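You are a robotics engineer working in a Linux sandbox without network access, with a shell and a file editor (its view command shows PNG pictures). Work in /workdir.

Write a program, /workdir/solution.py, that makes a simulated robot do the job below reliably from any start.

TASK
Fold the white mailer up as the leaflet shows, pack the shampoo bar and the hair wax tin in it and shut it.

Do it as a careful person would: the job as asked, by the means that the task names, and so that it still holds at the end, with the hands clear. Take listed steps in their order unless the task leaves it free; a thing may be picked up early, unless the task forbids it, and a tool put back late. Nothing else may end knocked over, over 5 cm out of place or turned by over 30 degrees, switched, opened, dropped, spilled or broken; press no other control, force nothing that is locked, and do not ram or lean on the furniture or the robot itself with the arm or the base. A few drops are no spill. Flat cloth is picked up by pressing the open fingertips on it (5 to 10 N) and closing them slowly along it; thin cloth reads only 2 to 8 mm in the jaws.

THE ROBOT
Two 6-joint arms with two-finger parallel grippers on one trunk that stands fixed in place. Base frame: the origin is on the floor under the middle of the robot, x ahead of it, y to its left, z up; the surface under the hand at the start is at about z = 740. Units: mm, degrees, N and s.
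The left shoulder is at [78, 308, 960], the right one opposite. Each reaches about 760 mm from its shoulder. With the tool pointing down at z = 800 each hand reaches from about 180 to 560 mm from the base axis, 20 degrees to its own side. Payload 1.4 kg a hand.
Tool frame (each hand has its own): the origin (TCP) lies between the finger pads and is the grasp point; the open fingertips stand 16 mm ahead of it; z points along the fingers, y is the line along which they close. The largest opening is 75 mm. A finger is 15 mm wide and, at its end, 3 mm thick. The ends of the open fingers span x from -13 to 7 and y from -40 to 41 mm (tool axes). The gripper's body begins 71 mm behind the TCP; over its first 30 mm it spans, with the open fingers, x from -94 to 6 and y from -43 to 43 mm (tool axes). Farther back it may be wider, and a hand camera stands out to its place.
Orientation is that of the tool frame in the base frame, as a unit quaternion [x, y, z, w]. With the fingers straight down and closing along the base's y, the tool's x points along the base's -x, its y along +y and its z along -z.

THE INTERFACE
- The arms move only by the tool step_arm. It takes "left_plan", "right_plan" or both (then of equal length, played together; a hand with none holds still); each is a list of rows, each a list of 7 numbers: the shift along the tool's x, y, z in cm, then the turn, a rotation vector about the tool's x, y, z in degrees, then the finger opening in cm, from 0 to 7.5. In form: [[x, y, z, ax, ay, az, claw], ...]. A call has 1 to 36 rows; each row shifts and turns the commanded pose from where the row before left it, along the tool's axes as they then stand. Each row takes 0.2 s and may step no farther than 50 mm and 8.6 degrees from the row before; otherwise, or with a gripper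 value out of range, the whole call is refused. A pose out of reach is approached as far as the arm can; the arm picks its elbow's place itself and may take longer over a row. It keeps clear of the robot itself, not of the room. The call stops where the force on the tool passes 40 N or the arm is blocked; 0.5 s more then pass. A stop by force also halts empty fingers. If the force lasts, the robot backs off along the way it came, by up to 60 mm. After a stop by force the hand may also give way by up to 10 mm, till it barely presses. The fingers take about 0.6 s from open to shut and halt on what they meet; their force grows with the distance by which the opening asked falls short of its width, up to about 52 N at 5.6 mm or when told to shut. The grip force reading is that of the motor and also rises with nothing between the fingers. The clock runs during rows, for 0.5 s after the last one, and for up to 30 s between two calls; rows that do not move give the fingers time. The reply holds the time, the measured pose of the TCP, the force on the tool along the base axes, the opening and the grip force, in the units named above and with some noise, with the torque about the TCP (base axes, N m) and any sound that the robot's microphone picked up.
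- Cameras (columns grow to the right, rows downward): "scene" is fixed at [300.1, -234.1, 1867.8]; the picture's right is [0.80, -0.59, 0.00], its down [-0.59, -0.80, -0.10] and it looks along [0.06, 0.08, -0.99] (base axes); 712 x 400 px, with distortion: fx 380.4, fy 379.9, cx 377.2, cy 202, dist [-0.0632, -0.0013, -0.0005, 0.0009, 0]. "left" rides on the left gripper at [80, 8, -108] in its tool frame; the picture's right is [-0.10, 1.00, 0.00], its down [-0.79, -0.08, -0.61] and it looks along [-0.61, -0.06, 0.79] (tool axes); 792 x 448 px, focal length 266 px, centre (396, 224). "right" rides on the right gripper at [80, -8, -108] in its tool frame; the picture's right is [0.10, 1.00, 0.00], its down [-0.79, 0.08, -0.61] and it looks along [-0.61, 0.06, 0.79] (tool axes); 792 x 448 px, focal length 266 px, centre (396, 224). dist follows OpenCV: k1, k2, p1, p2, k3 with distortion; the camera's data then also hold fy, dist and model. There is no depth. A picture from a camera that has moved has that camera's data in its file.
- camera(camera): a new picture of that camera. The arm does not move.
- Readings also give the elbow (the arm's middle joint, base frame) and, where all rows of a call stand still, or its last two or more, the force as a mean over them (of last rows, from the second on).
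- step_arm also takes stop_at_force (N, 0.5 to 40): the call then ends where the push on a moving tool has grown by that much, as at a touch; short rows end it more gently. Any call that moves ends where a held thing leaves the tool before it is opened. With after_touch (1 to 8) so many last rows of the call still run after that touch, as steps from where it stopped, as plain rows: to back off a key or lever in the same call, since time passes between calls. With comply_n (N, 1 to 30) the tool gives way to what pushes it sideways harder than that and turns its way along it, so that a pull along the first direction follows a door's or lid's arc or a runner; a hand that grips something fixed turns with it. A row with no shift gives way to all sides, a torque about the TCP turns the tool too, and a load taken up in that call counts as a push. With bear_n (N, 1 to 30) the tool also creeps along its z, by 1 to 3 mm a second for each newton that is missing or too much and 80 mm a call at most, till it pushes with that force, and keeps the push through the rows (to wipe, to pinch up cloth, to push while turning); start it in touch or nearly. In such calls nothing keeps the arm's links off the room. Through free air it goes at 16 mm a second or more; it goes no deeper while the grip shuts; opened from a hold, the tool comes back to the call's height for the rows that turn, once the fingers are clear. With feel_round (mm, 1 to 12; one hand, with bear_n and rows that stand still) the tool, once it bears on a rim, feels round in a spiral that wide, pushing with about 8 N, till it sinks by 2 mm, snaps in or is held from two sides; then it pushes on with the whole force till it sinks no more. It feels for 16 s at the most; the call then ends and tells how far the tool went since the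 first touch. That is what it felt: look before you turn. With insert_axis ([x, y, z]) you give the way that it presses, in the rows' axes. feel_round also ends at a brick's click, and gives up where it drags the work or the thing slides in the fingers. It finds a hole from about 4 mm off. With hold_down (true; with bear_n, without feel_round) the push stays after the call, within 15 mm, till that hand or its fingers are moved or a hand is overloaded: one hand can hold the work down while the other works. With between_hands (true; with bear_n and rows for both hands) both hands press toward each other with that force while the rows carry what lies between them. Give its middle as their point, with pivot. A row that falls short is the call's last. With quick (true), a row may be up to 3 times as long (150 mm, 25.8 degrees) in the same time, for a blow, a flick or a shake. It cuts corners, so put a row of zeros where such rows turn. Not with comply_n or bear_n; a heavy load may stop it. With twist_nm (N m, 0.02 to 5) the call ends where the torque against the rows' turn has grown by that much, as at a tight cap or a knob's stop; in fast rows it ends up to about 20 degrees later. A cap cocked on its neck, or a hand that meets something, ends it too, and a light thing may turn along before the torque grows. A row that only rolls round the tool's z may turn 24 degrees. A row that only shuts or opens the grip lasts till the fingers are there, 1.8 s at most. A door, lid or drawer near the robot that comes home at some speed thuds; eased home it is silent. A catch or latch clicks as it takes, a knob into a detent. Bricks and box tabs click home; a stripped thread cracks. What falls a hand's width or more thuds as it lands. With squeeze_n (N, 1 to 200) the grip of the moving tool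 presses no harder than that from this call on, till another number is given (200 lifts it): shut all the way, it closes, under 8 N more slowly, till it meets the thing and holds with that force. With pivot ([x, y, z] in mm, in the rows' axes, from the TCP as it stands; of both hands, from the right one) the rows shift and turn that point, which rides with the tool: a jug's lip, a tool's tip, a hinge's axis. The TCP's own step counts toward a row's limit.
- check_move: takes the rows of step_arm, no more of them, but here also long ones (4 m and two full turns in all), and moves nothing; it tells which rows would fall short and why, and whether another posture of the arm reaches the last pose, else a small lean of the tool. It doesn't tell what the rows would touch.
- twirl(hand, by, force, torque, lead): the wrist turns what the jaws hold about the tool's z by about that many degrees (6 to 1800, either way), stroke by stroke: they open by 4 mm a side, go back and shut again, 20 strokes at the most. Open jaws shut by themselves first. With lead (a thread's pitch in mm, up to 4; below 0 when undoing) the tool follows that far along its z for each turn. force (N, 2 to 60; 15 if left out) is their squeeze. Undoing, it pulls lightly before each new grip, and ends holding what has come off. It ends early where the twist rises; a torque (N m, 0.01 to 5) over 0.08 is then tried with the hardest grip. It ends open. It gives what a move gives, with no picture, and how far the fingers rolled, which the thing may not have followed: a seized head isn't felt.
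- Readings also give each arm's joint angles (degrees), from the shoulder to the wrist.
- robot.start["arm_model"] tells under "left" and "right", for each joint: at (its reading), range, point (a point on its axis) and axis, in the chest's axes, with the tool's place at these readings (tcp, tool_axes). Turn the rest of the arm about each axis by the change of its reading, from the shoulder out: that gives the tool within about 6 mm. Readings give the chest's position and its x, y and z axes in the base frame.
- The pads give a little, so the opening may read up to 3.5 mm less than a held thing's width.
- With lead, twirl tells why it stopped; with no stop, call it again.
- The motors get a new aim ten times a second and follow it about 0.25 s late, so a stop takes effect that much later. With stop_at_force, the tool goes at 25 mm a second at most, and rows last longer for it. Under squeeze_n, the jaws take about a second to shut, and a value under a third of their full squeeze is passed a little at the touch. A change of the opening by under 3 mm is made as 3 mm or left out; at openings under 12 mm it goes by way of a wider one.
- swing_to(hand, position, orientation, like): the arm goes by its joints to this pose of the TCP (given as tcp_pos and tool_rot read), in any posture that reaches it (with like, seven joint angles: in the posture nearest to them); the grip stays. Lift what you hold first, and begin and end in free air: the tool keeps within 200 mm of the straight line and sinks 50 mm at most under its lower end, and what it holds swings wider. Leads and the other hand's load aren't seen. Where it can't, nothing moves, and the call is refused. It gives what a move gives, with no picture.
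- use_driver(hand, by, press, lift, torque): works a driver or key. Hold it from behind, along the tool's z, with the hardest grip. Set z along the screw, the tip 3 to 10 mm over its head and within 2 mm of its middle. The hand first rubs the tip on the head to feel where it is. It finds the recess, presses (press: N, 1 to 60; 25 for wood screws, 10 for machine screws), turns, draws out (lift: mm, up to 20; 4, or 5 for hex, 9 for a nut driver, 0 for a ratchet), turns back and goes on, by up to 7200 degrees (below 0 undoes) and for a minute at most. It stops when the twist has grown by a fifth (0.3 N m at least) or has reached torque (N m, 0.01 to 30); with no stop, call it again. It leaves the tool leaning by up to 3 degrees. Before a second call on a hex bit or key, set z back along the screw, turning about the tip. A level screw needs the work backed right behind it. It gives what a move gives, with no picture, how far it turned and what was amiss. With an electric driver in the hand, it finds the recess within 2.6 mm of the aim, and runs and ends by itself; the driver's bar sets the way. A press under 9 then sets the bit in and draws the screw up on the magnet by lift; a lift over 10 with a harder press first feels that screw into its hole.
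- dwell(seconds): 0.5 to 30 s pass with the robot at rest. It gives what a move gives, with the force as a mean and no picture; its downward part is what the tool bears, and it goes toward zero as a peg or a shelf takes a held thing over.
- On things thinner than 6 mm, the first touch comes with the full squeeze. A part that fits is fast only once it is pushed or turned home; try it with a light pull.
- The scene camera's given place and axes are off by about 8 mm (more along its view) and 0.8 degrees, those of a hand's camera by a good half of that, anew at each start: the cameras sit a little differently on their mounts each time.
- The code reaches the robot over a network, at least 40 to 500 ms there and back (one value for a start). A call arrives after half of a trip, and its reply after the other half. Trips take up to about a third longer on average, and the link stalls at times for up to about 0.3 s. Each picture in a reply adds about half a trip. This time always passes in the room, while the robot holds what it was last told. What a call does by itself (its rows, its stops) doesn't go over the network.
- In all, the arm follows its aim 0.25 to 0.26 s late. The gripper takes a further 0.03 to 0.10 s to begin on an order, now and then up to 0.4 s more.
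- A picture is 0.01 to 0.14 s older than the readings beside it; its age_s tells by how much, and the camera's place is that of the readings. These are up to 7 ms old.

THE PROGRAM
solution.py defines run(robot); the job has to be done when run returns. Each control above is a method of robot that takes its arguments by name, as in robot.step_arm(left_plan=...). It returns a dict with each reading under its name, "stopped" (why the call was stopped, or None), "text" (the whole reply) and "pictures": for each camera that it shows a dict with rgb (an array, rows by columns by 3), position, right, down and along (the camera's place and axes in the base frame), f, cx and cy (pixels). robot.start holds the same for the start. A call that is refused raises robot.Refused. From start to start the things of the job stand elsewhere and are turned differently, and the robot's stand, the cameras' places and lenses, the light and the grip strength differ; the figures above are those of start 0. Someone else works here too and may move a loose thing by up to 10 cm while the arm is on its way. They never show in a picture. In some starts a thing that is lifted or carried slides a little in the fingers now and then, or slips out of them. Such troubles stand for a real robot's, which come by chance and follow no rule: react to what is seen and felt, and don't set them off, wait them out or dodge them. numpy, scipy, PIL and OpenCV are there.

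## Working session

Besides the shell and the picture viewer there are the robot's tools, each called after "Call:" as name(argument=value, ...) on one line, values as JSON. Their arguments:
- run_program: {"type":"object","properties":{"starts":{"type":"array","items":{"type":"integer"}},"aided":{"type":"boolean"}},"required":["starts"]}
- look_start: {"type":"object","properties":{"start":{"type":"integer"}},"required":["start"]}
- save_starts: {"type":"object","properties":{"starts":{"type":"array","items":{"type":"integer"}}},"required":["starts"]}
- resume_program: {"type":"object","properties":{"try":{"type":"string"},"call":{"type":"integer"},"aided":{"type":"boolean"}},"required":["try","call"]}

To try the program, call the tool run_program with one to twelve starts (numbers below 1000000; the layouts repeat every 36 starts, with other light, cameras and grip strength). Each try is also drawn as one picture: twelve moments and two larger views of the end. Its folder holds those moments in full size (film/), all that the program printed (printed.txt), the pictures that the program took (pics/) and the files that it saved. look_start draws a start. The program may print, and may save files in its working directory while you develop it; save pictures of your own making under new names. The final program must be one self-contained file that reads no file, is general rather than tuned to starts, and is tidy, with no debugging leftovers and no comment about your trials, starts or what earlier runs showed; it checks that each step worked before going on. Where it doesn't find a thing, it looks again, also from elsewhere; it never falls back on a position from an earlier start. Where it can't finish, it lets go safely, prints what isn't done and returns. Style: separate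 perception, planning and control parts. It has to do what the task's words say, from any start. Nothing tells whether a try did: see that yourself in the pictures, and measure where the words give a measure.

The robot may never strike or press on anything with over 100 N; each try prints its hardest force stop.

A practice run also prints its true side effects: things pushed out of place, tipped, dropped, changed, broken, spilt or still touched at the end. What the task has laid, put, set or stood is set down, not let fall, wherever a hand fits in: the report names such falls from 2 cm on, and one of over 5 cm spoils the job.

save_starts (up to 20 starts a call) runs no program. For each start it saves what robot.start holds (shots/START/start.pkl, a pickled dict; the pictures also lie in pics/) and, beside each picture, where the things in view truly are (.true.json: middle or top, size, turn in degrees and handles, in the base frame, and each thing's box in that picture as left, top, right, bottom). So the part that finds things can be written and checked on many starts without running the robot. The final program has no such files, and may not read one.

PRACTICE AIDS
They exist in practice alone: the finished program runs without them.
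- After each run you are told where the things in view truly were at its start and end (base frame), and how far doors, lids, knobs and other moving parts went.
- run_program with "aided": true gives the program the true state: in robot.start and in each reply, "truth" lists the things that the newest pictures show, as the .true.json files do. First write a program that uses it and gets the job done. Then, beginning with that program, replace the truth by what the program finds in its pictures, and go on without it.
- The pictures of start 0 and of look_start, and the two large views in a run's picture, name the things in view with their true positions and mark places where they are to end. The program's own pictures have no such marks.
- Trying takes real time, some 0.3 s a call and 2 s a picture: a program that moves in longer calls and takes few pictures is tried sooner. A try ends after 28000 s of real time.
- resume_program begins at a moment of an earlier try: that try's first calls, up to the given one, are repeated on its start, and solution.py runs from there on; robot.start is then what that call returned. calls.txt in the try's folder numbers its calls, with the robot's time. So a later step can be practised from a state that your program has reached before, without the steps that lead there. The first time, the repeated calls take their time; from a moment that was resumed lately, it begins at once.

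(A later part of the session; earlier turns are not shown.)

```bash
cd /workdir && sed -n 380,700p dev/e_job.py
```

```text
        wide = grip.shifted(-8 * out).opened(50)
        self.place(hand, wide.backed(45).shifted(60 * UP), wide.backed(45).shifted(15 * UP), wide, step=30, within=2)
        self.move(hand, grip.opened(20), grip.opened(4), rest=2)
        self.release(hand)
        self.belief.expect(3, **{'backear' + tag: 91, 'frontear' + tag: 91})
        self.glance(hand, 'scene')

    def fold_ears(self, hand, tag, out):
        for ear in ('backear' + tag, 'frontear' + tag):
            for peak in (156, 163):
                if self.angle(ear) < 76:
                    self.fold_ear(hand, ear, out, peak)
            if self.angle(ear) < 70:
                raise Trouble('an ear is not folded in')
        self.line_up_ears(hand, tag, out)
        for _ in range(2):
            if self.angle('back') < 82:
                self.nudge_back(hand, tag, out)

    def raise_side(self, hand, tag, out):
        def axes(angle):
            u = ramp(angle, 20, 90)
            return turn(Y, out[0] * (55 - 15 * u)) @ hand_axes(Y, 34 * u, -Y)

        holder, far, angle = OTHER[hand], Stroke('outer' + tag, 110, -15, axes, {}), self.angle('outer' + tag)
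        pressed = self.aim(holder)
        eased = pressed.backed(0).pushing(-2 * UP)
        self.approach(hand, tip_at(axes(0), 238 * out - 15 * Y + 28 * UP), within=3)
        if angle < 16:
            self.move(holder, eased, eased.backed(0).within(about(-out[0] * Y, 7, -83 * out)).shifted(4 * UP), step=8)
            self.get_under(hand, far, 209.8, look=False)
            self.move(holder, eased, pressed, step=8)
            self.belief.expect(2, **{'outer' + tag: max(angle, 5), 'inner' + tag: 3})
            self.glance(hand, slid=2.5)
        else:
            self.move(hand, far.aim(10))
        self.move(hand, *far.aims(5, 20, 0, 150), *far.aims(20, 93, 150, 130), step=12)

    def roll_over(self, hand, tag, out, sprung=0.0):
        """One finger bears the outer wall while the other rolls the inner wall over.
        A rolled wall that has sprung outward by so many degrees is first stood up again."""
        outer, top, inner = (name + tag for name in ('outer', 'top', 'inner'))

        def rolled(angle, anchored=1.0, radius=32, moment=130):
            bent = min(angle - 8, 92)
            state = {outer: 90, top: bent, inner: angle - bent}
            point = on_panel(inner, out * (151.1 + radius) - CARD / 2 * UP, state)
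            lean = min(0.47 * (180 - angle), 57)
            opening = (84.7 - point @ out) / np.cos(np.radians(lean)) if angle > 60 else 62
            aim = tip_at(astride(out, lean), point, opening, finger_tip(astride(out, lean), opening, -out))
            force = panel_axes(inner, state)[1] * moment / np.interp(angle, [90, 100], [radius + 7, radius])
            lacking = 190 - np.cross(point - 83.2 * out, force) @ np.cross(out, UP)
            return aim.pushing(force - anchored * out * max(lacking / 30, 4))

        if sprung:
            path = [rolled(115, u, 32, 0).opened(75).within(about(out[0] * Y, (1 - u) * sprung, 83.2 * out))
                    for u in np.linspace(0, 1, 5)]
            ready = path[0].backed(0).shifted(20 * Y + 8 * UP)
            self.approach(hand, ready.shifted(70 * out + 70 * UP), ready.shifted(45 * out + 15 * UP), within=2)
            self.move(hand, *path, step=8)
        else:
            self.move(hand, rolled(16, 0, 36, 60), rolled(30, 0), rolled(45, 0), rolled(60, 0), rolled(60), step=8)
        self.move(hand, *[rolled(angle) for angle in range(115 if sprung else 65, 161, 5)], step=6)

    def lock_wall(self, hand, out):
        """Pinches the rolled wall shut and brings its tabs into the slots of the floor."""
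        def pinching(lean):
            tip = finger_tip(astride(out, lean), min(self.rig.readings[hand].opening, 22), out)
            return tip_at(astride(out, lean), 84.7 * out + 32 * UP, 0, tip).pushing(-3 * out)

        for _ in range(6):
            self.move(hand, pinching(-3), pinching(7), squeeze_n=18, swing=2, rest=1)
            if self.rig.readings[hand].opening < 11.5:
                break
        if self.rig.readings[hand].opening < 4.5:
            raise Trouble('the wall is not between the fingers')
        self.draw_down(hand, out, tip_at(astride(out, 0), 80 * out + 32 * UP))
        self.release(hand, 65)
        self.belief.expect(1.5, back=90, **dict.fromkeys(side_wall(hand), 90))
        self.let_go(hand, self.press_wall(hand, out, 26).backed(70))

    def draw_down(self, hand, out, pinch):
        """Draws the inner wall down into its slots under fingers that slide on it; their squeeze sets how hard.
        Set askew, the fingers stand wider and keep better to a light squeeze."""
        askew = pinch.within(about(UP, -13 * out[0], pinch.pose[:3, 3]))
        for grip, squeeze, push in ((pinch, 7, 13), (pinch, 13, 24), (askew, 10, 26), (askew, 8, 26), (askew, 16, 31)):
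            if grip is askew:
                self.move(hand, self.aim(hand).backed(0), askew.opened(19), rest=2)
            self.move(hand, grip, squeeze_n=squeeze, rest=4 if grip is askew else 2)
            self.move(hand, grip.pushing(-push * UP), rest=1)
            if self.rig.clicked:
                return

    def press_wall(self, hand, out, force=22):
        """Presses a fingertip on top of a finished side wall."""
        touch = tip_at(turn(Y, out[0] * 30) @ hand_axes(Y, 30, -Y), 79.5 * out + 8 * Y + 64 * UP)
        self.approach(hand, touch.backed(30), touch.shifted(8 * UP), within=1.5)
        self.move(hand, touch.pushing(-3 * UP), touch.pushing(-force * UP), step=4)
        return touch

    def fold_side(self, hand):
        tag, out = hand[0].upper(), -SIDE[hand] * X
        self.take_front(OTHER[hand])
        self.glance(hand, 'scene')
        outer, top, inner = map(self.angle, side_wall(hand)[:3])
        if outer > 78:
            around = tip_at(astride(out, 0), 75 * out + 32 * UP, 45)
            self.approach(hand, around.backed(65).shifted(50 * UP), around.backed(65), within=2)
            self.move(hand, around, step=10)
        elif top + inner > 70:
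            self.roll_over(hand, tag, out, 90 - outer)
        else:
            if outer < 16:
                self.fold_ears(hand, tag, out)
            self.raise_side(hand, tag, out)
            self.roll_over(hand, tag, out)
        self.lock_wall(hand, out)
        self.release(OTHER[hand])
        self.park(*HANDS)
        if not self.rig.clicked:
            self.choose({}, *wall_shapes(hand)[:-1])
            if self.angle('outer' + tag) < 84:
                raise Trouble(f'the {hand} wall is not locked')
        self.rig.clicked = False
        self.belief.lock(*side_wall(hand))
        self.glance(*CAMERAS)

    # ---- the lid

    def crease(self, hand, out, panel, point, lid, peak, seconds):
        """Takes a flap of the lid between the fingers and turns it to a peak, and the lid to an angle."""
        angles = self.belief.angles()

        def state(u):
            return {'lid': angles['lid'] + (lid - angles['lid']) * u ** 1.5, panel: angles[panel] + u * (peak - angles[panel])}

        def pinch(u):
            bent = {**angles, **state(u)}
            R = panel_poses(bent)[panel][:3, :3] @ frame(-out - 0.64 * Y, -Y)
            return tip_at(R, on_panel(panel, point, bent))

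        self.approach(hand, pinch(0).opened(30).backed(60), within=4)
        angles = self.belief.angles()
        self.place(hand, pinch(0).opened(30), within=2)
        self.move(hand, pinch(0), squeeze_n=30, rest=4)
        self.move(hand, *[pinch(u) for u in np.linspace(0, 1, 10)[1:]])
        self.rig.wait(seconds)
        self.move(hand, pinch(0.78), pinch(0.55))
        self.release(hand, 50, 0)
        self.glance(hand, 'scene', **state(0.55))

    def push_lid_back(self, hand, out, peak, seconds):
        """Holds the lid back at a peak by a fingertip under the tuck, so that it stays farther open."""
        angles = self.belief.angles()

        def under(lid, moment=0.0):
            state = {**angles, 'lid': lid}
            R = from_side(out, 76, -8, np.clip(lid + angles['tuck'], 10, 88))
            aim = tip_at(R, on_panel('tuck', 50 * out + 236 * Y + 4 * UP, state))
            return aim.pushing(-panel_axes('tuck', state)[1] * moment / 100)

        ready = under(angles['lid'] + 6)
        self.approach(hand, ready.backed(120).shifted(30 * UP), ready.backed(50), within=2)
        self.place(hand, ready, within=2)
        self.move(hand, *[under(lid, 200) for lid in np.linspace(angles['lid'] - 8, peak, 8)], step=12)
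        self.rig.wait(seconds)
        way_back = [under(lid) for lid in np.linspace(peak, angles['lid'] / 3 + 8, 5)]
        self.move(hand, *way_back, way_back[-1].backed(90), step=12, free=True)
        self.glance(hand, 'scene', lid=0)

    def lean_lid_back(self):
        """Makes room for the left wrist over the front wall."""
        if self.angle('lid') > 3:
            self.take_front('right', 38)
            self.push_lid_back('left', -X, -24, 4)
            self.release('right')
            self.park(*HANDS)
            self.glance(*CAMERAS)
        if self.angle('lid') > 6:
            raise Trouble('the lid still leans forward')

    def fold_wing(self, hand, wing, out, peak):
        if self.angle(wing) < 20:
            self.crease(hand, out, wing, 94 * out + 165 * Y, self.angle('lid'), 55, 0.5)
        angles = self.belief.angles()

        def axes(angle):
            return from_side(out, *[np.interp(angle, [20, 90, 160], v) for v in ([62, 68, 75], [-5, -20, -36], [90, 85, 85])])

        def yielding(angle):
            return {'lid': angles['lid'] + np.interp(angle, [25, 55, 90, 160], [0, 6, 2, -5])}

        stroke, begin = Stroke(wing, 40, 158, axes, angles, yielding), max(angles[wing], 55)
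        ready = stroke.aim(angles[wing] - 16)
        self.place(hand, ready.shifted(50 * out + 10 * UP), ready, step=30, within=2)
        self.move(hand, *stroke.aims(angles[wing], begin, 0, 100), step=8)
        _, moment = self.bend(hand, stroke, begin, peak, 100, 100)
        self.rig.wait(7)
        self.move(hand, *stroke.aims(peak, 92, moment, 0), step=10)
        away = self.aim(hand).backed(0)
        self.move(hand, away.shifted(25 * out), away.shifted(70 * out + 10 * UP), free=True)
        self.glance(hand, 'scene', lid=angles['lid'], **{wing: 90})

    def fold_flaps(self, hand):
        """Folds in the wing on the hand's side, and before it the tuck if that is still to do."""
        wing, out = 'wing' + hand[0].upper(), -SIDE[hand] * X
        self.take_front(OTHER[hand], 38)
        self.glance(hand, 'scene')
        if self.angle('tuck') < 45:
            self.crease(hand, out, 'tuck', 36 * out + 226 * Y, -32, 108, 7)
        for peak in (149, 158, 165):
            if self.angle(wing) < 84:
                self.fold_wing(hand, wing, out, peak)
        self.release(OTHER[hand])
        self.park(*HANDS)
        self.glance(*CAMERAS)
        if self.angle('tuck') < 45 or self.angle(wing) < 80:
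            raise Trouble('a flap of the lid is not folded in')

    def tuck_in(self, hand, out):
        """The rear fingertip drives the lid; as it slides toward the hinge, the front one wedges the tuck in."""
        if self.angle('lid') > 32:
            self.push_lid_back(hand, out, -50, 7)
        if self.angle('tuck') < 45:
            self.crease(hand, out, 'tuck', 45 * out + 236 * Y, -32, 100, 12)
        at, begin = partial(fork, out, self.belief.angles()), self.angle('lid')
        lean = np.interp(begin, [8, 25], [-8, -26])
        first, over = at(begin - 7, lean, 89, 0, 75), at(30, -31, 88)
        self.place(hand, first.shifted(5 * UP + 140 * out), first, step=30, within=2)
        self.follow(hand, at(begin, lean - 5, 89, 90, 75), over.opened(75), over)
        self.follow(hand, at(32, -11, 86), at(36, -6, 75), at(40, -1, 65), at(42, 3, 56, opening=47))
        self.follow(hand, *[at(lid, max(lid - 42, 5), 52, opening=40) for lid in (43, 48, 53)])
        self.follow(hand, at(58, 16, 48, opening=44), at(64, 22, 48, opening=44))
        self.follow(hand, at(67, 22, 64), at(73, 22, 77), at(82, 22, 79))

    def shut_lid(self, hand):
        out = -SIDE[hand] * X
        touch = self.press_wall(OTHER[hand], -out)
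        self.glance(hand, 'scene')
        at = partial(fork, out, self.belief.angles())
        if self.angle('lid') < 72 or self.angle('tuck') < 75:
            self.tuck_in(hand, out)
        else:
            self.place(hand, at(67, 22, 79, 0).backed(100), at(67, 22, 79, 0), within=2)
        self.move(hand, at(90, 22, 79, 250), step=6)
        for moment in (650, 1300):
            self.move(hand, at(90, 22, 79, moment), step=6)
            if home := self.tip(hand)[2] < apply(self.aim(hand).pose, TIP)[2] + 1:
                break
        self.rig.wait(8)
        clear = self.aim(hand).backed(0).shifted(12 * UP).opened(75)
        self.let_go(hand, clear, clear.backed(70))
        self.let_go(OTHER[hand], touch.backed(70))
        self.park(*HANDS)
        self.belief.expect(2, wingL=90, wingR=90)
        self.choose({'lid': 91, 'tuck': 88}, *OPEN_LIDS)
        if not home or self.angle('lid') < 78 or self.angle('tuck') < 75:
            raise Trouble('the lid is not shut')

    # ---- the whole

    def steps(self):
        """What each step does, the step, and for when it goes wrong: the creases to look at, and their likely angles."""
        def side(hand):
            return f'fold the {hand} wall', partial(self.fold_side, hand), ['back', *side_wall(hand)], wall_shapes(hand)

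        return [
            ('survey the table', self.survey),
            *[(f'make room on the {hand}', partial(self.make_room, hand)) for hand in HANDS],
            ('slide the blank into place', self.centre_blank),
            ('raise the back wall', self.raise_back, ['back', 'lid']),
            ('raise the front wall', self.raise_front, ['back', 'front']),
            ('turn the mailer', self.face_front),
            side('left'),
            ('lean the lid back', self.lean_lid_back, ['lid']),
            side('right'),
            *[(f'pack the thing on the {hand}', partial(self.pack, hand)) for hand in HANDS],
            ('fold the tuck and the right wing', partial(self.fold_flaps, 'right'), ['lid', 'tuck', 'wingR']),
            ('fold the left wing', partial(self.fold_flaps, 'left'), ['lid', 'wingL']),
            ('shut the lid', partial(self.shut_lid, 'left'), ['lid', 'tuck', 'wingL', 'wingR'], OPEN_LIDS),
        ]

    def break_off(self):
        """Sets down what is being carried and takes the hands away."""
        for hand in filter(self.is_holding, HANDS):
            with contextlib.suppress(Trouble):
                if np.abs(self.tip(hand)[:2]).max() < 150:
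                    high = self.aim(hand).shifted((95 - self.tip(hand)[2]) * UP)
                    self.move(hand, high, high.shifted(-SIDE[hand] * 200 * X), step=15)
                self.set_aside(hand, 35)
        self.withdraw()

    def attempt(self, what, step, creases=(), shapes=()):
        """Tries a step up to five times; tells whether it is done."""
        for tries in range(5):
            try:
                if tries and self.things:
                    self.glance(*CAMERAS, slid=4, **{name: self.angle(name) for name in creases})
                if tries and shapes:
                    self.choose({}, *shapes)
                step()
                return True
            except Trouble as trouble:
                print(f'Trouble when trying to {what}: {trouble}.')
                self.break_off()
        return False


def run(robot):
    job = Job(Rig(robot))
    steps = job.steps()
    for i, step in enumerate(steps):
        if not job.attempt(*step):
            print('Not done: ' + '; '.join(what for what, *_ in steps[i:]) + '.')
            return
    print('The mailer is folded, packed and shut.')
```

```bash
cd /workdir && cat dev/b_percept.py
```

```text
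# ---------------------------------------------------------------- perception

def ramp(value, none, full):
    """Goes from 0 to 1 between two values."""
    return np.clip((value - none) / (full - none), 0, 1)


class View:
    """One picture, with its lens and the arms' readings at that time. Colours are kept as logarithms."""

    def __init__(self, name, picture, readings):
        self.name, self.readings = name, readings
        self.nominal = hom(frame(picture['along'], picture['right']), picture['position'])
        self.f = np.array([picture['f'], picture.get('fy', picture['f'])], float)
        self.c = np.array([picture['cx'], picture['cy']], float) - 0.5
        self.dist = picture.get('dist')
        self.rgb = cv2.GaussianBlur(np.asarray(picture['rgb'], np.float32), (0, 0), 0.7)
        red, green, blue = np.log(self.rgb + 4).transpose(2, 0, 1)
        self.shade, self.cool, self.green = (green + blue) / 2, blue - red, green - (red + blue) / 2

    def wood_tint(self):
        """The tint of the table, which is the warmest of the large things in view."""
        wood = np.abs(self.cool - np.percentile(self.cool, 8) - 0.03) < 0.07
        return np.median(self.cool[wood]), np.median(self.green[wood])

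    def balance(self, tint):
        """Counts the colours from those of the table."""
        self.cool, self.green = self.cool - tint[0], self.green - tint[1]
        wood = np.abs(self.cool) < 0.08
        self.shade = self.shade - (np.median(self.shade[wood]) if wood.mean() > 0.05 else np.median(self.shade) - 0.1)

    def pixels(self, points):
        """Pixels of points that are given in the camera's frame."""
        xy = points[..., :2] / np.maximum(points[..., 2:], 1.0)
        if self.dist is not None:
            k1, k2, p1, p2, k3 = self.dist
            x, y = xy[..., 0], xy[..., 1]
            r2 = np.minimum(x * x + y * y, 2.5)
            s = 1 + r2 * (k1 + r2 * (k2 + r2 * k3))
            xy = np.stack([x * s + 2 * p1 * x * y + p2 * (r2 + 2 * x * x),
                           y * s + p1 * (r2 + 2 * y * y) + 2 * p2 * x * y], -1)
        return xy * self.f + self.c

    def within(self, uv, margin=3):
        h, w = self.shade.shape
        u, v = uv[..., 0], uv[..., 1]
        return (u > margin) & (u < w - 1 - margin) & (v > margin) & (v < h - 1 - margin)

    @staticmethod
    def sample(image, uv):
        grid = np.clip(uv, -1e4, 1e4).astype(np.float32).reshape(-1, uv.shape[-2], 2)
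        values = cv2.remap(image, grid[..., 0], grid[..., 1], cv2.INTER_LINEAR, borderMode=cv2.BORDER_REPLICATE)
        return values.reshape(uv.shape[:-1] + image.shape[2:])


def find_fingertip(image, uv, up):
    """Pixel of the end of a dark finger that points along 'up' and is expected at uv, or None."""
    side = np.array([-up[1], up[0]])
    a, b = np.arange(-40, 28, 0.25), np.arange(-30, 30.1, 0.25)
    grey = View.sample(image, uv + a[:, None, None] * up + b[None, :, None] * side)
    dark = np.percentile(grey[a < -26], 8)
    if np.percentile(grey[a > 14], 10) < 1.6 * dark + 10:
        return None
    labels = cv2.connectedComponents((grey < (dark + np.percentile(grey[a > 0], 35)) / 2).astype(np.uint8))[1]
    root = labels[np.searchsorted(a, -30)]
    if not root.any():
        return None
    finger = labels == np.bincount(root[root > 0]).argmax()
    width = finger.sum(1) * 0.25
    end = np.nonzero(width > 1.5)[0].max()
    if a[end] > 24 or end < 40 or width[end - 16] > 14:
        return None
    last = finger[end - 10:end - 2]
    return uv + a[end] * up + (last * b).sum() / last.sum() * side


def edge_samples(step=5.0):
    """Points along the panels' borders: place, outward direction, panel, and the panel across a crease or -1."""
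    rows = []
    for name, (parent, _, _, outline) in PANELS.items():
        corners = np.array(outline, float)
        joined = [m for m in NAMES if m == parent or PANELS[m][0] == name]
        for a, b in zip(corners, np.roll(corners, -1, 0)):
            d = unit(b - a)
            out = np.array([d[1], -d[0]])
            n = max(1, round(np.linalg.norm(b - a) / step))
            for u in (np.arange(n) + 0.5) / n:
                p = a + u * (b - a)
                across = [NAMES.index(m) for m in joined if inside(PANELS[m][3], p + 0.5 * out)]
                rows.append([*p, 0, *out, 0, NAMES.index(name), across[0] if across else -1])
    rows = np.array(rows)
    return rows[:, :3], rows[:, 3:6], rows[:, 6].astype(int), rows[:, 7].astype(int)


EDGE_AT, EDGE_OUT, EDGE_PANEL, EDGE_ACROSS = edge_samples()
MOVES_WITH = np.array([[m in carried_by(f) for f in FOLDS] for m in NAMES])


def first_panel(poses, eye, points, skip):
    """For rays from the eye through the points: where each first meets a panel (1 at the point), else inf."""
    nearest = np.full(len(points), np.inf)
    for i, name in enumerate(NAMES):
        back = inv(poses[i])
        e, d = apply(back, eye), (points - eye) @ back[:3, :3].T
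        t = (np.copysign(CARD / 2, e[2]) - e[2]) / np.where(np.abs(d[:, 2]) < 1e-9, 1e-9, d[:, 2])
        hit = (t > 0) & (skip != i) & inside(PANELS[name][3], e[:2] + t[:, None] * d[:, :2])
        nearest = np.where(hit, np.minimum(nearest, t), nearest)
    return nearest


class Outline:
    """The mailer's edges as a camera should see them."""

    def __init__(self, view, camera, box, angles, hidden):
        local = panel_poses(angles)
        self.poses = poses = np.array([box @ local[n] for n in NAMES])
        eye = camera[:3, 3]
        R, t = poses[EDGE_PANEL, :3, :3], poses[EDGE_PANEL, :3, 3]
        height = ((eye - poses[:, :3, 3]) * poses[:, :3, 2]).sum(1)
        face = np.sign(height)
        normal = R[:, :, 2] * face[EDGE_PANEL, None]
        world = np.einsum('nij,nj->ni', R, EDGE_AT) + t + normal * CARD / 2
        out = np.einsum('nij,nj->ni', R, EDGE_OUT)
        ray = world - eye
        distance = np.linalg.norm(ray, axis=1)
        ray /= distance[:, None]
        to_camera = inv(camera)
        seen_at = apply(to_camera, world)
        uv = view.pixels(seen_at)
        tangent = view.pixels(apply(to_camera, world + 0.5 * np.cross(normal, out))) - uv
        n = tangent[:, ::-1] * [1, -1] / (np.linalg.norm(tangent, axis=1, keepdims=True) + 1e-9)
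        spread = ((view.pixels(apply(to_camera, world + 0.5 * out)) - uv) * n).sum(1) * 2
        n *= np.sign(spread)[:, None]
        cut = EDGE_ACROSS < 0
        keep = (seen_at[:, 2] > 25) & view.within(uv) & (np.abs(spread) > 0.12) & ((normal * ray).sum(1) < -0.15)
        keep &= cut | (face[EDGE_ACROSS] != face[EDGE_PANEL])
        keep &= view.sample(hidden, uv) > distance
        k = np.nonzero(keep)[0]
        own = EDGE_PANEL[k]
        lean = (3.0 / np.abs(spread[k]))[:, None] * out[k]
        free = first_panel(poses, eye, world[k] - np.minimum(1, 3 / np.linalg.norm(lean, axis=1))[:, None] * lean, own)
        beyond = first_panel(poses, eye, world[k] + 1.5 * lean, own)
        seen = free > 1 - 2.0 / distance[k]
        core = cut[k] & (-(out[k] * ray[k]).sum(1) * CARD * view.f[0] / distance[k] > 1.2)
        clear = np.isinf(beyond)
        level = np.abs(beyond - 1) * distance[k] < 2.0
        use = seen & (clear | ((beyond > 1) & ~level))
        k = k[use]
        self.index, self.panel = k, EDGE_PANEL[k]
        self.world, self.local, self.uv, self.n = world[k], seen_at[k], uv[k], n[k]
        self.core, self.facing = core[use], normal[k, 2]

    def evidence(self, view, reach):
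        """Offsets across the edges (px), and how much each looks like the border of white card."""
        s = np.arange(-reach - 3, reach + 3.1, 0.5)
        line = self.uv[:, None] + s[None, :, None] * self.n[:, None]
        shade, cool = view.sample(view.shade, line), view.sample(view.cool, line)
        darker, warmer = (c[:, 4:-8] - c[:, 8:-4] for c in (shade, cool))
        within = [(c[:, :-12] + c[:, 2:-10]) / 2 for c in (shade, cool)]
        white = np.interp(self.facing, [-0.4, 0.2], [0.0, 0.17])[:, None]
        card = ramp(within[0], -1.25, -0.95) * ramp(within[1], white - 0.09, white) * ramp(within[1], 0.55, 0.42)
        darker = np.where(darker > 0, darker, np.where(self.core[:, None], 0, 0.6 * darker))
        return s[6:-6], card * np.hypot(darker, 1.3 * np.maximum(warmer, 0)) * view.within(line[:, 6:-6], 1)

    def peaks(self, view, reach):
        """As evidence, but only where it is strongest along the line, and from 0 to 1."""
        s, strength = self.evidence(view, reach)
        peak = np.zeros(strength.shape, bool)
        peak[:, 1:-1] = (strength[:, 1:-1] >= strength[:, :-2]) & (strength[:, 1:-1] > strength[:, 2:])
        return s, strength, peak * ramp(strength, 0.035, 0.2)

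    def match(self, view, reach):
        """For each edge point: the offset of the edge in the picture (px), and whether there is one."""
        s, strength, peaks = self.peaks(view, reach)
        score = peaks * np.exp(-0.5 * (s / (0.7 * reach)) ** 2)
        i, k = np.arange(len(score)), np.clip(score.argmax(1), 1, len(s) - 2)
        a, b, c = strength[i, k - 1], strength[i, k], strength[i, k + 1]
        return s[k] + 0.5 * np.clip(0.5 * (a - c) / np.minimum(a - 2 * b + c, -1e-6), -1, 1), peaks[i, k] > 0.1

    def search(self, view, moves, directions, now):
        """The deviation, in units of its spread, that puts most edge points on edges; 'moves' turns it into px."""
        spread = np.linalg.norm(moves, axis=1)
        s, _, peaks = self.peaks(view, int(np.clip(3 * np.percentile(spread, 97), 6, 60)))
        rows, best = np.arange(len(peaks)), now
        for blur in [b for b in (12, 6, 3) if b < 1.5 * np.median(spread)] + [1.5]:
            gain = cv2.GaussianBlur(cv2.dilate(np.sqrt(peaks).astype(np.float32), np.ones((1, int(blur) * 2 + 1))), (0, 1), blur)
            gain[:, [0, -1]] = 0
            for u in [*directions, *directions]:
                along = moves @ u
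                n = int(min(7 * np.abs(along).max() / blur, 60))
                tried = best + np.linspace(-3.5, 3.5, 2 * n + 1)[:, None] * u * (n > 0)
                k = np.clip(np.round(2 * ((tried - now) @ moves.T - s[0])), 0, len(s) - 1).astype(int)
                best = tried[(gain[rows, k].sum(1) - 0.5 * (tried ** 2).sum(1)).argmax()]
        return best


class Fit:
    """For each edge point that should be in view: its panel, and whether it was found."""

    def __init__(self, panels=(), found=()):
        self.panels, self.found = np.array(panels, int), np.array(found, bool)

    def __add__(self, other):
        return Fit(np.r_[self.panels, other.panels], np.r_[self.found, other.found])

    def of(self, panel):
        """The part that tells about one crease."""
        moved = np.isin(self.panels, [NAMES.index(name) for name in carried_by(panel)])
        return Fit(self.panels[moved], self.found[moved])

    def score(self):
        return self.found.sum() - 1.3 * (~self.found).sum()

    def confirms(self, share):
        return len(self.found) >= 10 and self.found.mean() >= share

    def denies(self, share, points=10):
        return len(self.found) >= points and self.found.mean() < share


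class Belief:
    """Joint estimate of the arms' and cameras' errors, the mailer's pose and its crease angles."""
    ARM = np.r_[np.radians([0.5, 0.5, 0.7, 2.5, 2.0, 3.0] + [0.4] * 6 + [0.7] * 4), 8, 8, 3,
                np.radians([0.45] * 3), 3, 3, 6]
    SCENE = np.r_[np.radians([0.8] * 3), 8, 8, 16]
    WANDER = np.r_[np.radians([0.04] * 3 + [0.1] * 3), 0.3, 0.3, 0.3]
    JITTER = np.r_[np.radians([0.15] * 3), 0.6, 0.6, 0.6]
    PART = {'left': slice(0, 25), 'right': slice(25, 50), 'scene': slice(50, 56)}
    BOX, ANGLES = slice(56, 62), slice(62, 62 + len(FOLDS))
    TIP_CORNER = np.array([6.0, 0.8, 15.0])
    locked = ()

    def __init__(self, chains):
        self.chains = chains
        box = np.r_[1, 1, 0.5, 0.001, 0.001, 0.01]
        self.P = np.diag(np.r_[self.ARM, self.ARM, self.SCENE, box, [0.1] * len(FOLDS)] ** 2)
        self.x = np.zeros(len(self.P))
        self.x[self.BOX][2] = TABLE + CARD / 2

    def tool(self, hand, pose, q, x=None):
        """Where a hand truly is when it reads this pose and these joint angles."""
        e, chain = (self.x if x is None else x)[self.PART[hand]], self.chains[hand]
        T, points, axes = chain.links(q)
        dq = e[:6] + e[6:12] * (q - np.radians([0, 45, 90, 45, 90, 0]))
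        dq[1:5] += e[12:16] * np.cross(axes, T[:3, 3] - points)[1:5, 2] / 300
        return hom(t=e[16:19]) @ chain.forward(q + dq) @ inv(T) @ pose

    def reading_for(self, hand, goal, q):
        """The pose that a hand has to read to be truly at the goal, its joint angles, and the shortfall."""
        pose = goal
        for _ in range(3):
            q, short = self.chains[hand].solve(pose, q)
            pose = inv(self.tool(hand, np.eye(4), q)) @ goal
        q, short = self.chains[hand].solve(pose, q)
        return pose, q, short

    def mount(self, name, x):
        e = x[self.PART[name]][-6:]
        return hom(rotv(e[:3]), e[3:])

    def camera(self, view, x=None):
        x = self.x if x is None else x
        if view.name == 'scene':
            return view.nominal @ self.mount('scene', x)
        reading = view.readings[view.name]
        return self.tool(view.name, reading.pose, reading.q, x) @ camera_mount(view.name) @ self.mount(view.name, x)

    def box(self, x=None):
        b = (self.x if x is None else x)[self.BOX]
        return hom(rotv([b[3], b[4], 0]) @ rotv([0, 0, b[5]]), b[:3])

    def angles(self, x=None):
        return dict(zip(FOLDS, (self.x if x is None else x)[self.ANGLES]))

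    def copy(self):
        twin = copy.copy(self)
        twin.x, twin.P = self.x.copy(), self.P.copy()
        return twin

    def frame(self):
        """The mailer's frame, with z counted from the table."""
        x, y, _, _, _, yaw = self.x[self.BOX]
        return level_pose(x, y, np.degrees(yaw))

    def loosen(self, sigma, sigma_yaw, sigma_angles=0.0):
        i = np.r_[self.BOX.start + np.array([0, 1, 5]), self.ANGLES]
        creases = [0 if name in self.locked else sigma_angles for name in FOLDS]
        self.P[i, i] += np.r_[sigma, sigma, np.radians(sigma_yaw), creases] ** 2
        return self

    def move_box(self, pose, sigma, sigma_yaw):
        self.x[self.BOX.start + np.array([0, 1, 5])] = pose[0, 3], pose[1, 3], np.radians(yaw_of(pose))
        return self.loosen(sigma, sigma_yaw)

    def expect(self, sigma, **angles):
        for name, value in angles.items():
            i = self.ANGLES.start + FOLDS.index(name)
            self.P[i, :] = self.P[:, i] = 0
            self.x[i], self.P[i, i] = value, sigma ** 2
        return self

    def lock(self, *names):
        """Takes these creases to stay at a right angle from now on."""
        self.locked += names
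        self.expect(0.3, **dict.fromkeys(names, 89.7))

    def wander(self, hand):
        """Allows for an arm's errors not being quite the same in each posture."""
        i = self.PART[hand].start + np.r_[0:6, 16:19]
        self.P[i, i] += self.WANDER ** 2

    def correct(self, J, residual, sigma):
        gain = self.P @ J.T @ np.linalg.inv(J @ self.P @ J.T + sigma ** 2 * np.eye(len(J)))
        self.x = self.x + gain @ residual
        self.P = self.P - gain @ J @ self.P
        self.P = (self.P + self.P.T) / 2

    def derivative(self, function, part):
        """Numeric derivative of a function of the state, for one part of the state."""
        at = function(self.x)
        J = np.zeros((len(at), len(self.x)))
        for i in range(part.start, part.stop):
            x = self.x.copy()
            x[i] += 1e-4
            J[:, i] = (function(x) - at) / 1e-4
        return at, J

    def see_fingertips(self, views):
        """Ties a hand's camera to its open fingertips, which alone stay dark in pictures from several places."""
        view, hand = views[-1], views[-1].name
        brightest = np.max([v.rgb.max(2) for v in views], 0)
        tips = np.array([(self.TIP_CORNER + [0, view.readings[hand].opening / 2, 0]) * [1, s, 1] for s in (-1, 1)])

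        def project(x, points=tips):
            return view.pixels(apply(inv(camera_mount(hand) @ self.mount(hand, x)), points)).ravel()

        ends, roots = project(self.x).reshape(2, 2), project(self.x, tips - [0, 0, 16]).reshape(2, 2)
        found = [find_fingertip(brightest, e, unit(e - r)) for e, r in zip(ends, roots)]
        if all(pixel is not None for pixel in found):
            at, J = self.derivative(project, self.PART[hand])
            self.correct(J, np.concatenate(found) - at, 0.3)

    def robot_depth(self, view, camera):
        """For each pixel the distance of the nearest piece of a hand or forearm, with some room round it."""
        depth = np.full(view.shade.shape, 1e6, np.float32)
        pieces = []
        for hand, reading in view.readings.items():
            T = inv(camera) @ self.tool(hand, reading.pose, reading.q)
            hulls = hand_hulls(hand, reading.opening)
            pieces += [apply(T, h) for h in (hulls[:-2] if hand == view.name else hulls)]
            if hand != view.name:
                joints = apply(inv(camera), self.chains[hand].links(reading.q)[1])
                ball = 45 * np.array([[1, 0, 0], [0, 1, 0], [0.7, 0.7, 0], [0.7, -0.7, 0]])
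                ball = np.vstack([ball, -ball])
                pieces += [np.vstack([a + ball, b + ball]) for a, b in zip(joints[1:], joints[2:])]
        for piece in sorted(pieces, key=lambda p: -np.linalg.norm(p, axis=1).min()):
            ahead = piece[piece[:, 2] > 15]
            if len(ahead) > 2:
                hull = cv2.convexHull(np.clip(view.pixels(ahead), -5e3, 5e3).astype(np.int32))
                cv2.fillConvexPoly(depth, hull, float(np.linalg.norm(piece, axis=1).min()))
        return cv2.erode(depth, np.ones((9, 9), np.uint8))

    def edge_jacobians(self, view, camera, edges, x):
        """How the edge points move across their edges with the camera's pose and with the mailer's state."""
        g = np.stack([((view.pixels(edges.local + 0.1 * d) - edges.uv) * edges.n).sum(1) * 10 for d in np.eye(3)], 1)
        by_camera = -np.hstack([np.cross(edges.local, g), g])
        g = g @ camera[:3, :3].T
        by_state = np.zeros((len(g), len(x)))
        by_state[:, self.BOX] = np.hstack([g, np.cross(edges.world - x[self.BOX][:3], g)])
        for j, name in enumerate(FOLDS):
            _, point, out, _ = PANELS[name]
            T = edges.poses[j + 1]
            swing = np.cross(T[:3, :3] @ [out[1], -out[0], 0], edges.world - apply(T, [*point, 0]))
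            by_state[:, self.ANGLES.start + j] = np.radians((swing * g).sum(1)) * MOVES_WITH[edges.panel, j]
        return by_camera, by_state

    def see_mailer(self, view, searches=2):
        """Fits the mailer's edges in a picture, and learns from that if enough of them are found."""
        n = len(self.x)
        base = self.camera(view)

        def shift(x):
            D = inv(base) @ self.camera(view, x)
            return np.r_[logr(D[:3, :3]), D[:3, 3]]

        link = self.derivative(shift, self.PART[view.name])[1]
        root = np.diag(np.r_[np.zeros(n), self.JITTER])
        root[:n, :n] = np.linalg.cholesky(self.P)
        loose = np.vstack([root[self.ANGLES], root[self.BOX][[0, 1, 5]]])
        deviation = np.zeros(n + 6)
        for reach in [0] * searches + [4, 3, 3]:
            z = np.r_[self.x, np.zeros(6)] + root @ deviation
            camera = self.camera(view, z[:n]) @ hom(rotv(z[n:n + 3]), z[n + 3:])
            edges = Outline(view, camera, self.box(z[:n]), self.angles(z[:n]), self.robot_depth(view, camera))
            if len(edges.index) < 12:
                return Fit()
            by_camera, by_state = self.edge_jacobians(view, camera, edges, z[:n])
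            moves = np.hstack([by_state + by_camera @ link, by_camera]) @ root
            if not reach:
                directions = [*np.linalg.svd(moves, full_matrices=False)[2][:10], *map(unit, loose)]
                deviation = edges.search(view, moves, directions, deviation)
                continue
            offset, found = edges.match(view, reach)
            step = np.zeros(n + 6)
            for scale in (2.0, 1.4, 1.0, 0.8, 0.7):
                w = found / (1 + ((offset - moves @ step) / scale) ** 2) ** 2
                information = np.eye(n + 6) + (moves * w[:, None]).T @ moves
                step = np.linalg.solve(information, (moves * w[:, None]).T @ offset - deviation)
            deviation = deviation + step
        fit = Fit(edges.panel, found & (np.abs(offset - moves @ step) < 1.5))
        if fit.confirms(0.55):
            self.x = self.x + (root @ deviation)[:n]
            self.P = (root @ np.linalg.solve(information, root.T))[:n, :n]
            self.P = (self.P + self.P.T) / 2
        return fit

    def see(self, views, searches=2):
        return sum((self.see_mailer(view, searches) for view in views), Fit())

    def take_best(self, views, guesses, enough=2.0):
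        """Becomes the guess that fits the views best, or the first that fits well enough."""
        best = None
        for guess in guesses:
            fit = guess.see(views, 3)
            if best is None or fit.score() > best.score():
                best, self.x, self.P = fit, guess.x, guess.P
            if best.confirms(enough):
                break
        return best

    def otherwise_bent(self, panel):
        """Guesses for a crease that is not as it was thought to be."""
        return (self.copy().expect(7, **{panel: angle}) for angle in range(0, 131, 16))

    def elsewhere(self):
        """Guesses for a mailer that is not where it was thought to be, the nearest first."""
        yield self.copy().loosen(10, 4, 3)
        for yaw in (0, 25, -25):
            for x, y in [(0, 0)] + arc(0, 0, 70, 0, 300, 6):
                yield self.copy().move_box(self.frame() @ hom(turn(UP, yaw), [x, y, 0]), 25, 8).loosen(0, 0, 2)
```

```bash
cd /workdir && ls runs | tail -20; ls runs/098_start203 runs/099_start203; head -c 1500 runs/098_start203/calls.txt; echo; cat tmp/silent.py; cat runs/098_start203/printed.txt; cat dev/z_dev.py | head -100
```

```text
093_start195
094_start192
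095_start193
096_start195
097_start166
097_start193
097_start194
098_start198
098_start199
098_start200
098_start201
098_start202
098_start203
098_start204
098_start205
098_start206
098_start207
098_start208
098_start209
099_start203
runs/098_start203:
calls.txt
film
film.png
pics
printed.txt
solution.py

runs/099_start203:
calls.txt
ck_0.pkl
ck_125.pkl
ck_167.pkl
ck_209.pkl
ck_21.pkl
ck_222.pkl
ck_39.pkl
ck_60.pkl
film
film.png
g_006.pkl
g_008.pkl
g_011.pkl
g_013.pkl
g_063.pkl
g_070.pkl
g_073.pkl
g_080.pkl
g_083.pkl
g_090.pkl
g_093.pkl
g_100.pkl
g_103.pkl
g_110.pkl
g_113.pkl
g_115.pkl
g_117.pkl
g_120.pkl
g_122.pkl
g_124.pkl
g_127.pkl
g_134.pkl
g_142.pkl
g_145.pkl
g_161.pkl
g_167.pkl
g_171.pkl
g_182.pkl
g_185.pkl
g_190.pkl
g_202.pkl
g_209.pkl
g_211.pkl
g_222.pkl
g_224.pkl
g_230.pkl
g_232.pkl
g_241.pkl
g_243.pkl
g_252.pkl
g_258.pkl
g_262.pkl
g_264.pkl
g_271.pkl
g_287.pkl
g_300.pkl
g_311.pkl
log.txt
pics
printed.txt
solution.py
texts.txt
v_002.pkl
v_003.pkl
v_004.pkl
v_006.pkl
v_008.pkl
v_011.pkl
v_013.pkl
v_015.pkl
v_017.pkl
v_019.pkl
v_020.pkl
v_021.pkl
v_023.pkl
v_025.pkl
v_027.pkl
v_039.pkl
v_041.pkl
v_042.pkl
v_043.pkl
v_045.pkl
v_047.pkl
v_060.pkl
v_062.pkl
v_063.pkl
v_068.pkl
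v_069.pkl
v_070.pkl
v_072.pkl
v_073.pkl
v_078.pkl
v_079.pkl
v_080.pkl
v_082.pkl
v_083.pkl
v_088.pkl
v_089.pkl
v_090.pkl
v_092.pkl
v_093.pkl
v_098.pkl
v_099.pkl
v_100.pkl
v_102.pkl
v_103.pkl
v_108.pkl
v_109.pkl
v_110.pkl
v_113.pkl
v_115.pkl
v_117.pkl
v_120.pkl
v_122.pkl
v_124.pkl
v_127.pkl
v_134.pkl
v_142.pkl
v_145.pkl
v_160.pkl
v_161.pkl
v_165.pkl
v_166.pkl
v_167.pkl
v_171.pkl
v_181.pkl
v_182.pkl
v_184.pkl
v_185.pkl
v_190.pkl
v_201.pkl
v_202.pkl
v_207.pkl
v_208.pkl
v_209.pkl
v_211.pkl
v_220.pkl
v_221.pkl
v_222.pkl
v_224.pkl
v_229.pkl
v_230.pkl
v_232.pkl
v_240.pkl
v_241.pkl
v_243.pkl
v_251.pkl
v_252.pkl
v_257.pkl
v_258.pkl
v_261.pkl
v_262.pkl
v_264.pkl
v_271.pkl
v_287.pkl
v_298.pkl
v_299.pkl
v_300.pkl
v_309.pkl
v_310.pkl
v_311.pkl
1 1.9 s step_arm
2 1.9 s camera
3 2.0 s camera
4 2.2 s camera
5 6.2 s step_arm
6 6.2 s camera
7 9.0 s step_arm
8 9.0 s camera
9 11.6 s step_arm
10 14.2 s step_arm
11 14.2 s camera
12 17.0 s step_arm
13 17.1 s camera
14 20.0 s step_arm
15 20.1 s camera
16 21.1 s step_arm
17 21.2 s camera
18 22.3 s step_arm
19 22.4 s camera
20 22.5 s camera
21 22.7 s camera
22 23.7 s step_arm
23 23.8 s camera
24 25.3 s step_arm
25 25.3 s camera
26 28.1 s step_arm
27 28.2 s camera
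28 30.0 s step_arm
29 30.0 s camera
30 31.7 s step_arm
31 31.7 s camera
32 33.0 s step_arm
33 34.6 s step_arm
34 36.6 s step_arm
35 37.9 s step_arm
36 39.1 s step_arm
37 42.3 s step_arm
38 43.7 s step_arm
39 45.2 s step_arm
40 46.8 s step_arm
41 48.8 s step_arm
42 49.7 s step_arm
43 49.8 s camera
44 50.9 s step_arm
45 51.0 s camera
46 51.1 s camera
47 51.2 s camera
48 52.9 s step_arm
49 52.9 s camera
50 56.0 s step_arm
51 56.1 s camera
52 57.3 s step_arm
53 58.9 s step_arm
54 60.8 s step_arm
55 62.2 s step_arm
56 63.4 s step_arm
57 65.7 s step_arm
58 67.1 s step_arm
59 68.8 s step_arm
60 70.4 s step_arm
61 72.4 s step_arm
62 73.3 s step_arm
63 73.4 s camera
64 76.8 s step_arm
65 76.8 s camera
66 76.9 s camera
67 78.5 s step_arm
68 80.3 s step_arm
69 87.8 s step_arm
70 90.2 s step_arm
71 90.3 s camera
72 90.4 s camera
73 90.5 s camera
74 98.8 s step_arm
75 98.9 s camera
76 99.0 s camera
77 100.5 s step_arm
78 102.3 s step_arm
79 108.0 s step_arm
80 110.4 s step_arm
81 110.5 s camera
82 110.6 s camera
83 110.7 s camera
8
import re,glob,numpy as np
def calls(f):
    T=open(f).read()
    for p in re.split(r'\n(?=\d+ (?:step_arm|camera|dwell) )',T):
        L=p.split('\n'); d={'n':int(L[0].split()[0]),'head':L[0],'text':p}
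        for l in L[1:]:
            m=re.match(r'\s*(\w+(?: angles)?): (\[.*\]|[-\d.]+)$',l)
            if m: d[m[1]]=np.array(eval(m[2]))
        yield d
if __name__=='__main__':
  tot=0
  for f in sorted(glob.glob('runs/0[4-9]*/texts.txt')):
    last=None
    try: C=list(calls(f))
    except Exception as e: continue
    for d in C:
        if 'left_force' not in d: continue
        if last is not None:
            for h in ('left','right'):
                if h+'_plan' not in d['head'] and last[h+'_force'][2]>14:
                    tot+=1
                    if d[h+'_force'][2]<7 and 'stopped' not in d['text']:
                        print(f,d['head'],h,last[h+'_force'],d[h+'_force'],'moved',np.round(d[h+'_tcp_pos']-last[h+'_tcp_pos'],1),'dt %.1f'%(d['t']-last['t']),[l for l in d['text'].split('\n') if 'reach' in l or 'leant' in l])
        last=d
  print(tot)
Trouble when trying to fold the left wall: the mailer does not look as it should.
Trouble when trying to fold the left wall: the mailer does not look as it should.
Trouble when trying to fold the left wall: the mailer does not look as it should.
Trouble when trying to fold the left wall: the mailer does not look as it should.
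Trouble when trying to fold the left wall: the mailer does not look as it should.
Not done: fold the left wall; lean the lid back; fold the right wall; pack the thing on the left; pack the thing on the right; fold the tuck and the right wing; fold the left wing; shut the lid.

_play, _look, _glance, _sight, _attempt = Rig.play, Rig.look, Bench.glance, Job.sight, Job.attempt
def logged_play(rig, paths, *a, **k):
    try:
        return _play(rig, paths, *a, **k)
    except Trouble as t:
        log('   !! STOP', t); raise
    finally:
        M = inv(Mf(rig)); spy = rig.robot; s = ''
        for h in paths:
            r = rig.readings[h]; tip = apply(M @ rig.tool(h), TIP); m = rig.chains[h].margin(r.q)
            s += ' %s%s d%s F%s w%.0f%s' % (h[0], ints(tip), ints(tip - apply(M @ paths[h][-1].pose, TIP)), ints(M[:3, :3] @ r.force), r.opening, ' MARGIN%.0f' % m if m < 4 else '')
        if caller().startswith('follow'):
            spy.known.update(truth_of(spy)[1]); A = {'back': 91, 'front': 90, **spy.known}; e = on_panel('tuck', [0, 265.7, 0], A); f = on_panel('front', [0, -112, 0], A)
            s += ' L%.0f T%.0f b%.0f end[%.1f %.1f]' % (A.get('lid', 0), A.get('tuck', 0), A['back'], e[1] - f[1] - 3, e[2] - f[2])
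        log('%d t%.0f %s%s | %s' % (spy.n, spy.t, caller(), s, changes(spy)))
def logged_look(rig, cam):
    B = rig.belief.copy(); v = _look(rig, cam); spy = rig.robot
    d = {k: a for k, a in v.__dict__.items() if k not in ('shade', 'cool', 'green')}; d['tint'] = rig.tints[cam]; d['rgb'] = np.clip(d['rgb'], 0, 255).astype('uint8')
    pickle.dump((d, B, truth_of(spy), items_of(spy)), open('v_%03d.pkl' % spy.n, 'wb'))
    return v
def logged_glance(self, *cams, **k):
    spy = self.rig.robot; n = spy.n + 1; fit = None; t = time.process_time()
    try:
        fit = _glance(self, *cams, **k); return fit
    finally:
        log('  G %d-%d %s %s %s %.1fs %s | %s' % (n, spy.n, caller(), ''.join(c[0] for c in cams), '%.2f/%d' % (fit.found.mean() if len(fit.found) else 0, len(fit.found)) if fit else 'FAILED', time.process_time() - t, errors(self.rig), changes(spy)))
        pickle.dump((self.belief, k), open('g_%03d.pkl' % spy.n, 'wb'))
def logged_sight(self, thing, *cams, **k):
    place = _sight(self, thing, *cams, **k); spy = self.rig.robot; t = items_of(spy).get(thing.name.split()[-1])
    log('  S %d %s %s %s %s true %s' % (spy.n, caller(), thing.name.split()[-1], ''.join(c[0] for c in cams), None if place is None else ints(place), t and ints(t)))
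    return place
def logged_attempt(self, what, step, *more):
    rig = self.rig; spy = rig.robot; rig.robot = None; lv = rig.last_views; rig.last_views = {c: deque(maxlen=3) for c in CAMERAS}
    pickle.dump((self, what), open('ck_%d.pkl' % spy.n, 'wb')); rig.robot = spy; rig.last_views = lv
    log('==== %d t%.0f %s' % (spy.n, spy.t, what))
    if what == PLAN.get('stop'): raise SystemExit
    if LIMIT[0] < time.time(): log('time limit'); raise SystemExit
    return _attempt(self, what, step, *more)
_withdraw = Job.break_off
def logged_withdraw(self):
    log('#### TROUBLE', self.rig.robot.n, repr(sys.exc_info()[1])); TROUBLES.append(1)
    if len(TROUBLES) > PLAN.get('troubles', 99): raise SystemExit
    return _withdraw(self)
TROUBLES = []; LIMIT = [time.time() + 1e6]
_tips = Belief.see_fingertips
def logged_tips(self, views):
    h = views[-1].name; a = self.x[self.PART[h]][-6:].copy(); _tips(self, views); b = self.x[self.PART[h]][-6:]
    log('  TIPS', h, len(views), [round(v.readings[h].opening, 1) for v in views], np.degrees(a[:3]), a[3:], '->', np.degrees(b[:3]), b[3:])
def hook():
    Belief.see_fingertips = logged_tips
    Rig.play, Rig.look, Bench.glance, Job.sight, Job.attempt, Job.break_off = logged_play, logged_look, logged_glance, logged_sight, logged_attempt, logged_withdraw
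PLAN = {}
def run(robot):
    hook(); PLAN.update(json.load(open('/workdir/tmp/plan.json'))); LIMIT[0] = time.time() + 60 * PLAN.get('minutes', 1e4)
    start = os.getcwd().split('start')[-1].split('_')[0]; res = PLAN.get('resume', {}).get(start)
    if int(start) in PLAN.get('botch', []):
        _follow = Bench.follow; count = [0]
        def botched(self, hand, *aims, **k):
            count[0] += 1
            if count[0] in (2, 3, 4): aims = [Aim(a.pose @ hom(t=[0, np.sign((a.pose[:3, 1] @ -Y)) * 11, 0]), a.opening + 22, a.load * 0.6) for a in aims]
            return _follow(self, hand, *aims, **k)
        Bench.follow = botched
    for name, when in PLAN.get('fail', {}).get(start, []):
        def inject(name=name, when=when):
            original = getattr(Job, name); count = [0]
            def failing(self, *a, **k):
                count[0] += 1
                if count[0] == when: raise Trouble('injected before ' + name)
                return original(self, *a, **k)
            setattr(Job, name, failing)
        inject()
    if res:
        job, first = pickle.load(open(glob.glob('/workdir/runs/%s*/ck_%d.pkl' % tuple(res))[0], 'rb'))
        job.rig.robot = Spy(robot, res[1]); job.rig.last_views = {c: deque(maxlen=3) for c in CAMERAS}
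        job.things = {h: BAR if t == BAR.name else TIN for h, t in job.things.items()}
    else:
        job = Job(Rig(Spy(robot))); first = None
    steps = job.steps()
    if first: steps = steps[[s[0] for s in steps].index(first):]
    try:
        for step in steps:
            if step[0] in PLAN.get('skip', []): continue
            if not job.attempt(*step):
                log('GAVE UP', step[0]); return
        log('DONE', job.rig.robot.t, errors(job.rig)); job.rig.robot.told = {}; log(changes(job.rig.robot))
    except SystemExit:
        log('EXIT')
    except Exception:
        log('CRASH', traceback.format_exc())
Thing.__reduce__ = lambda self: (str, (self.name,))
```

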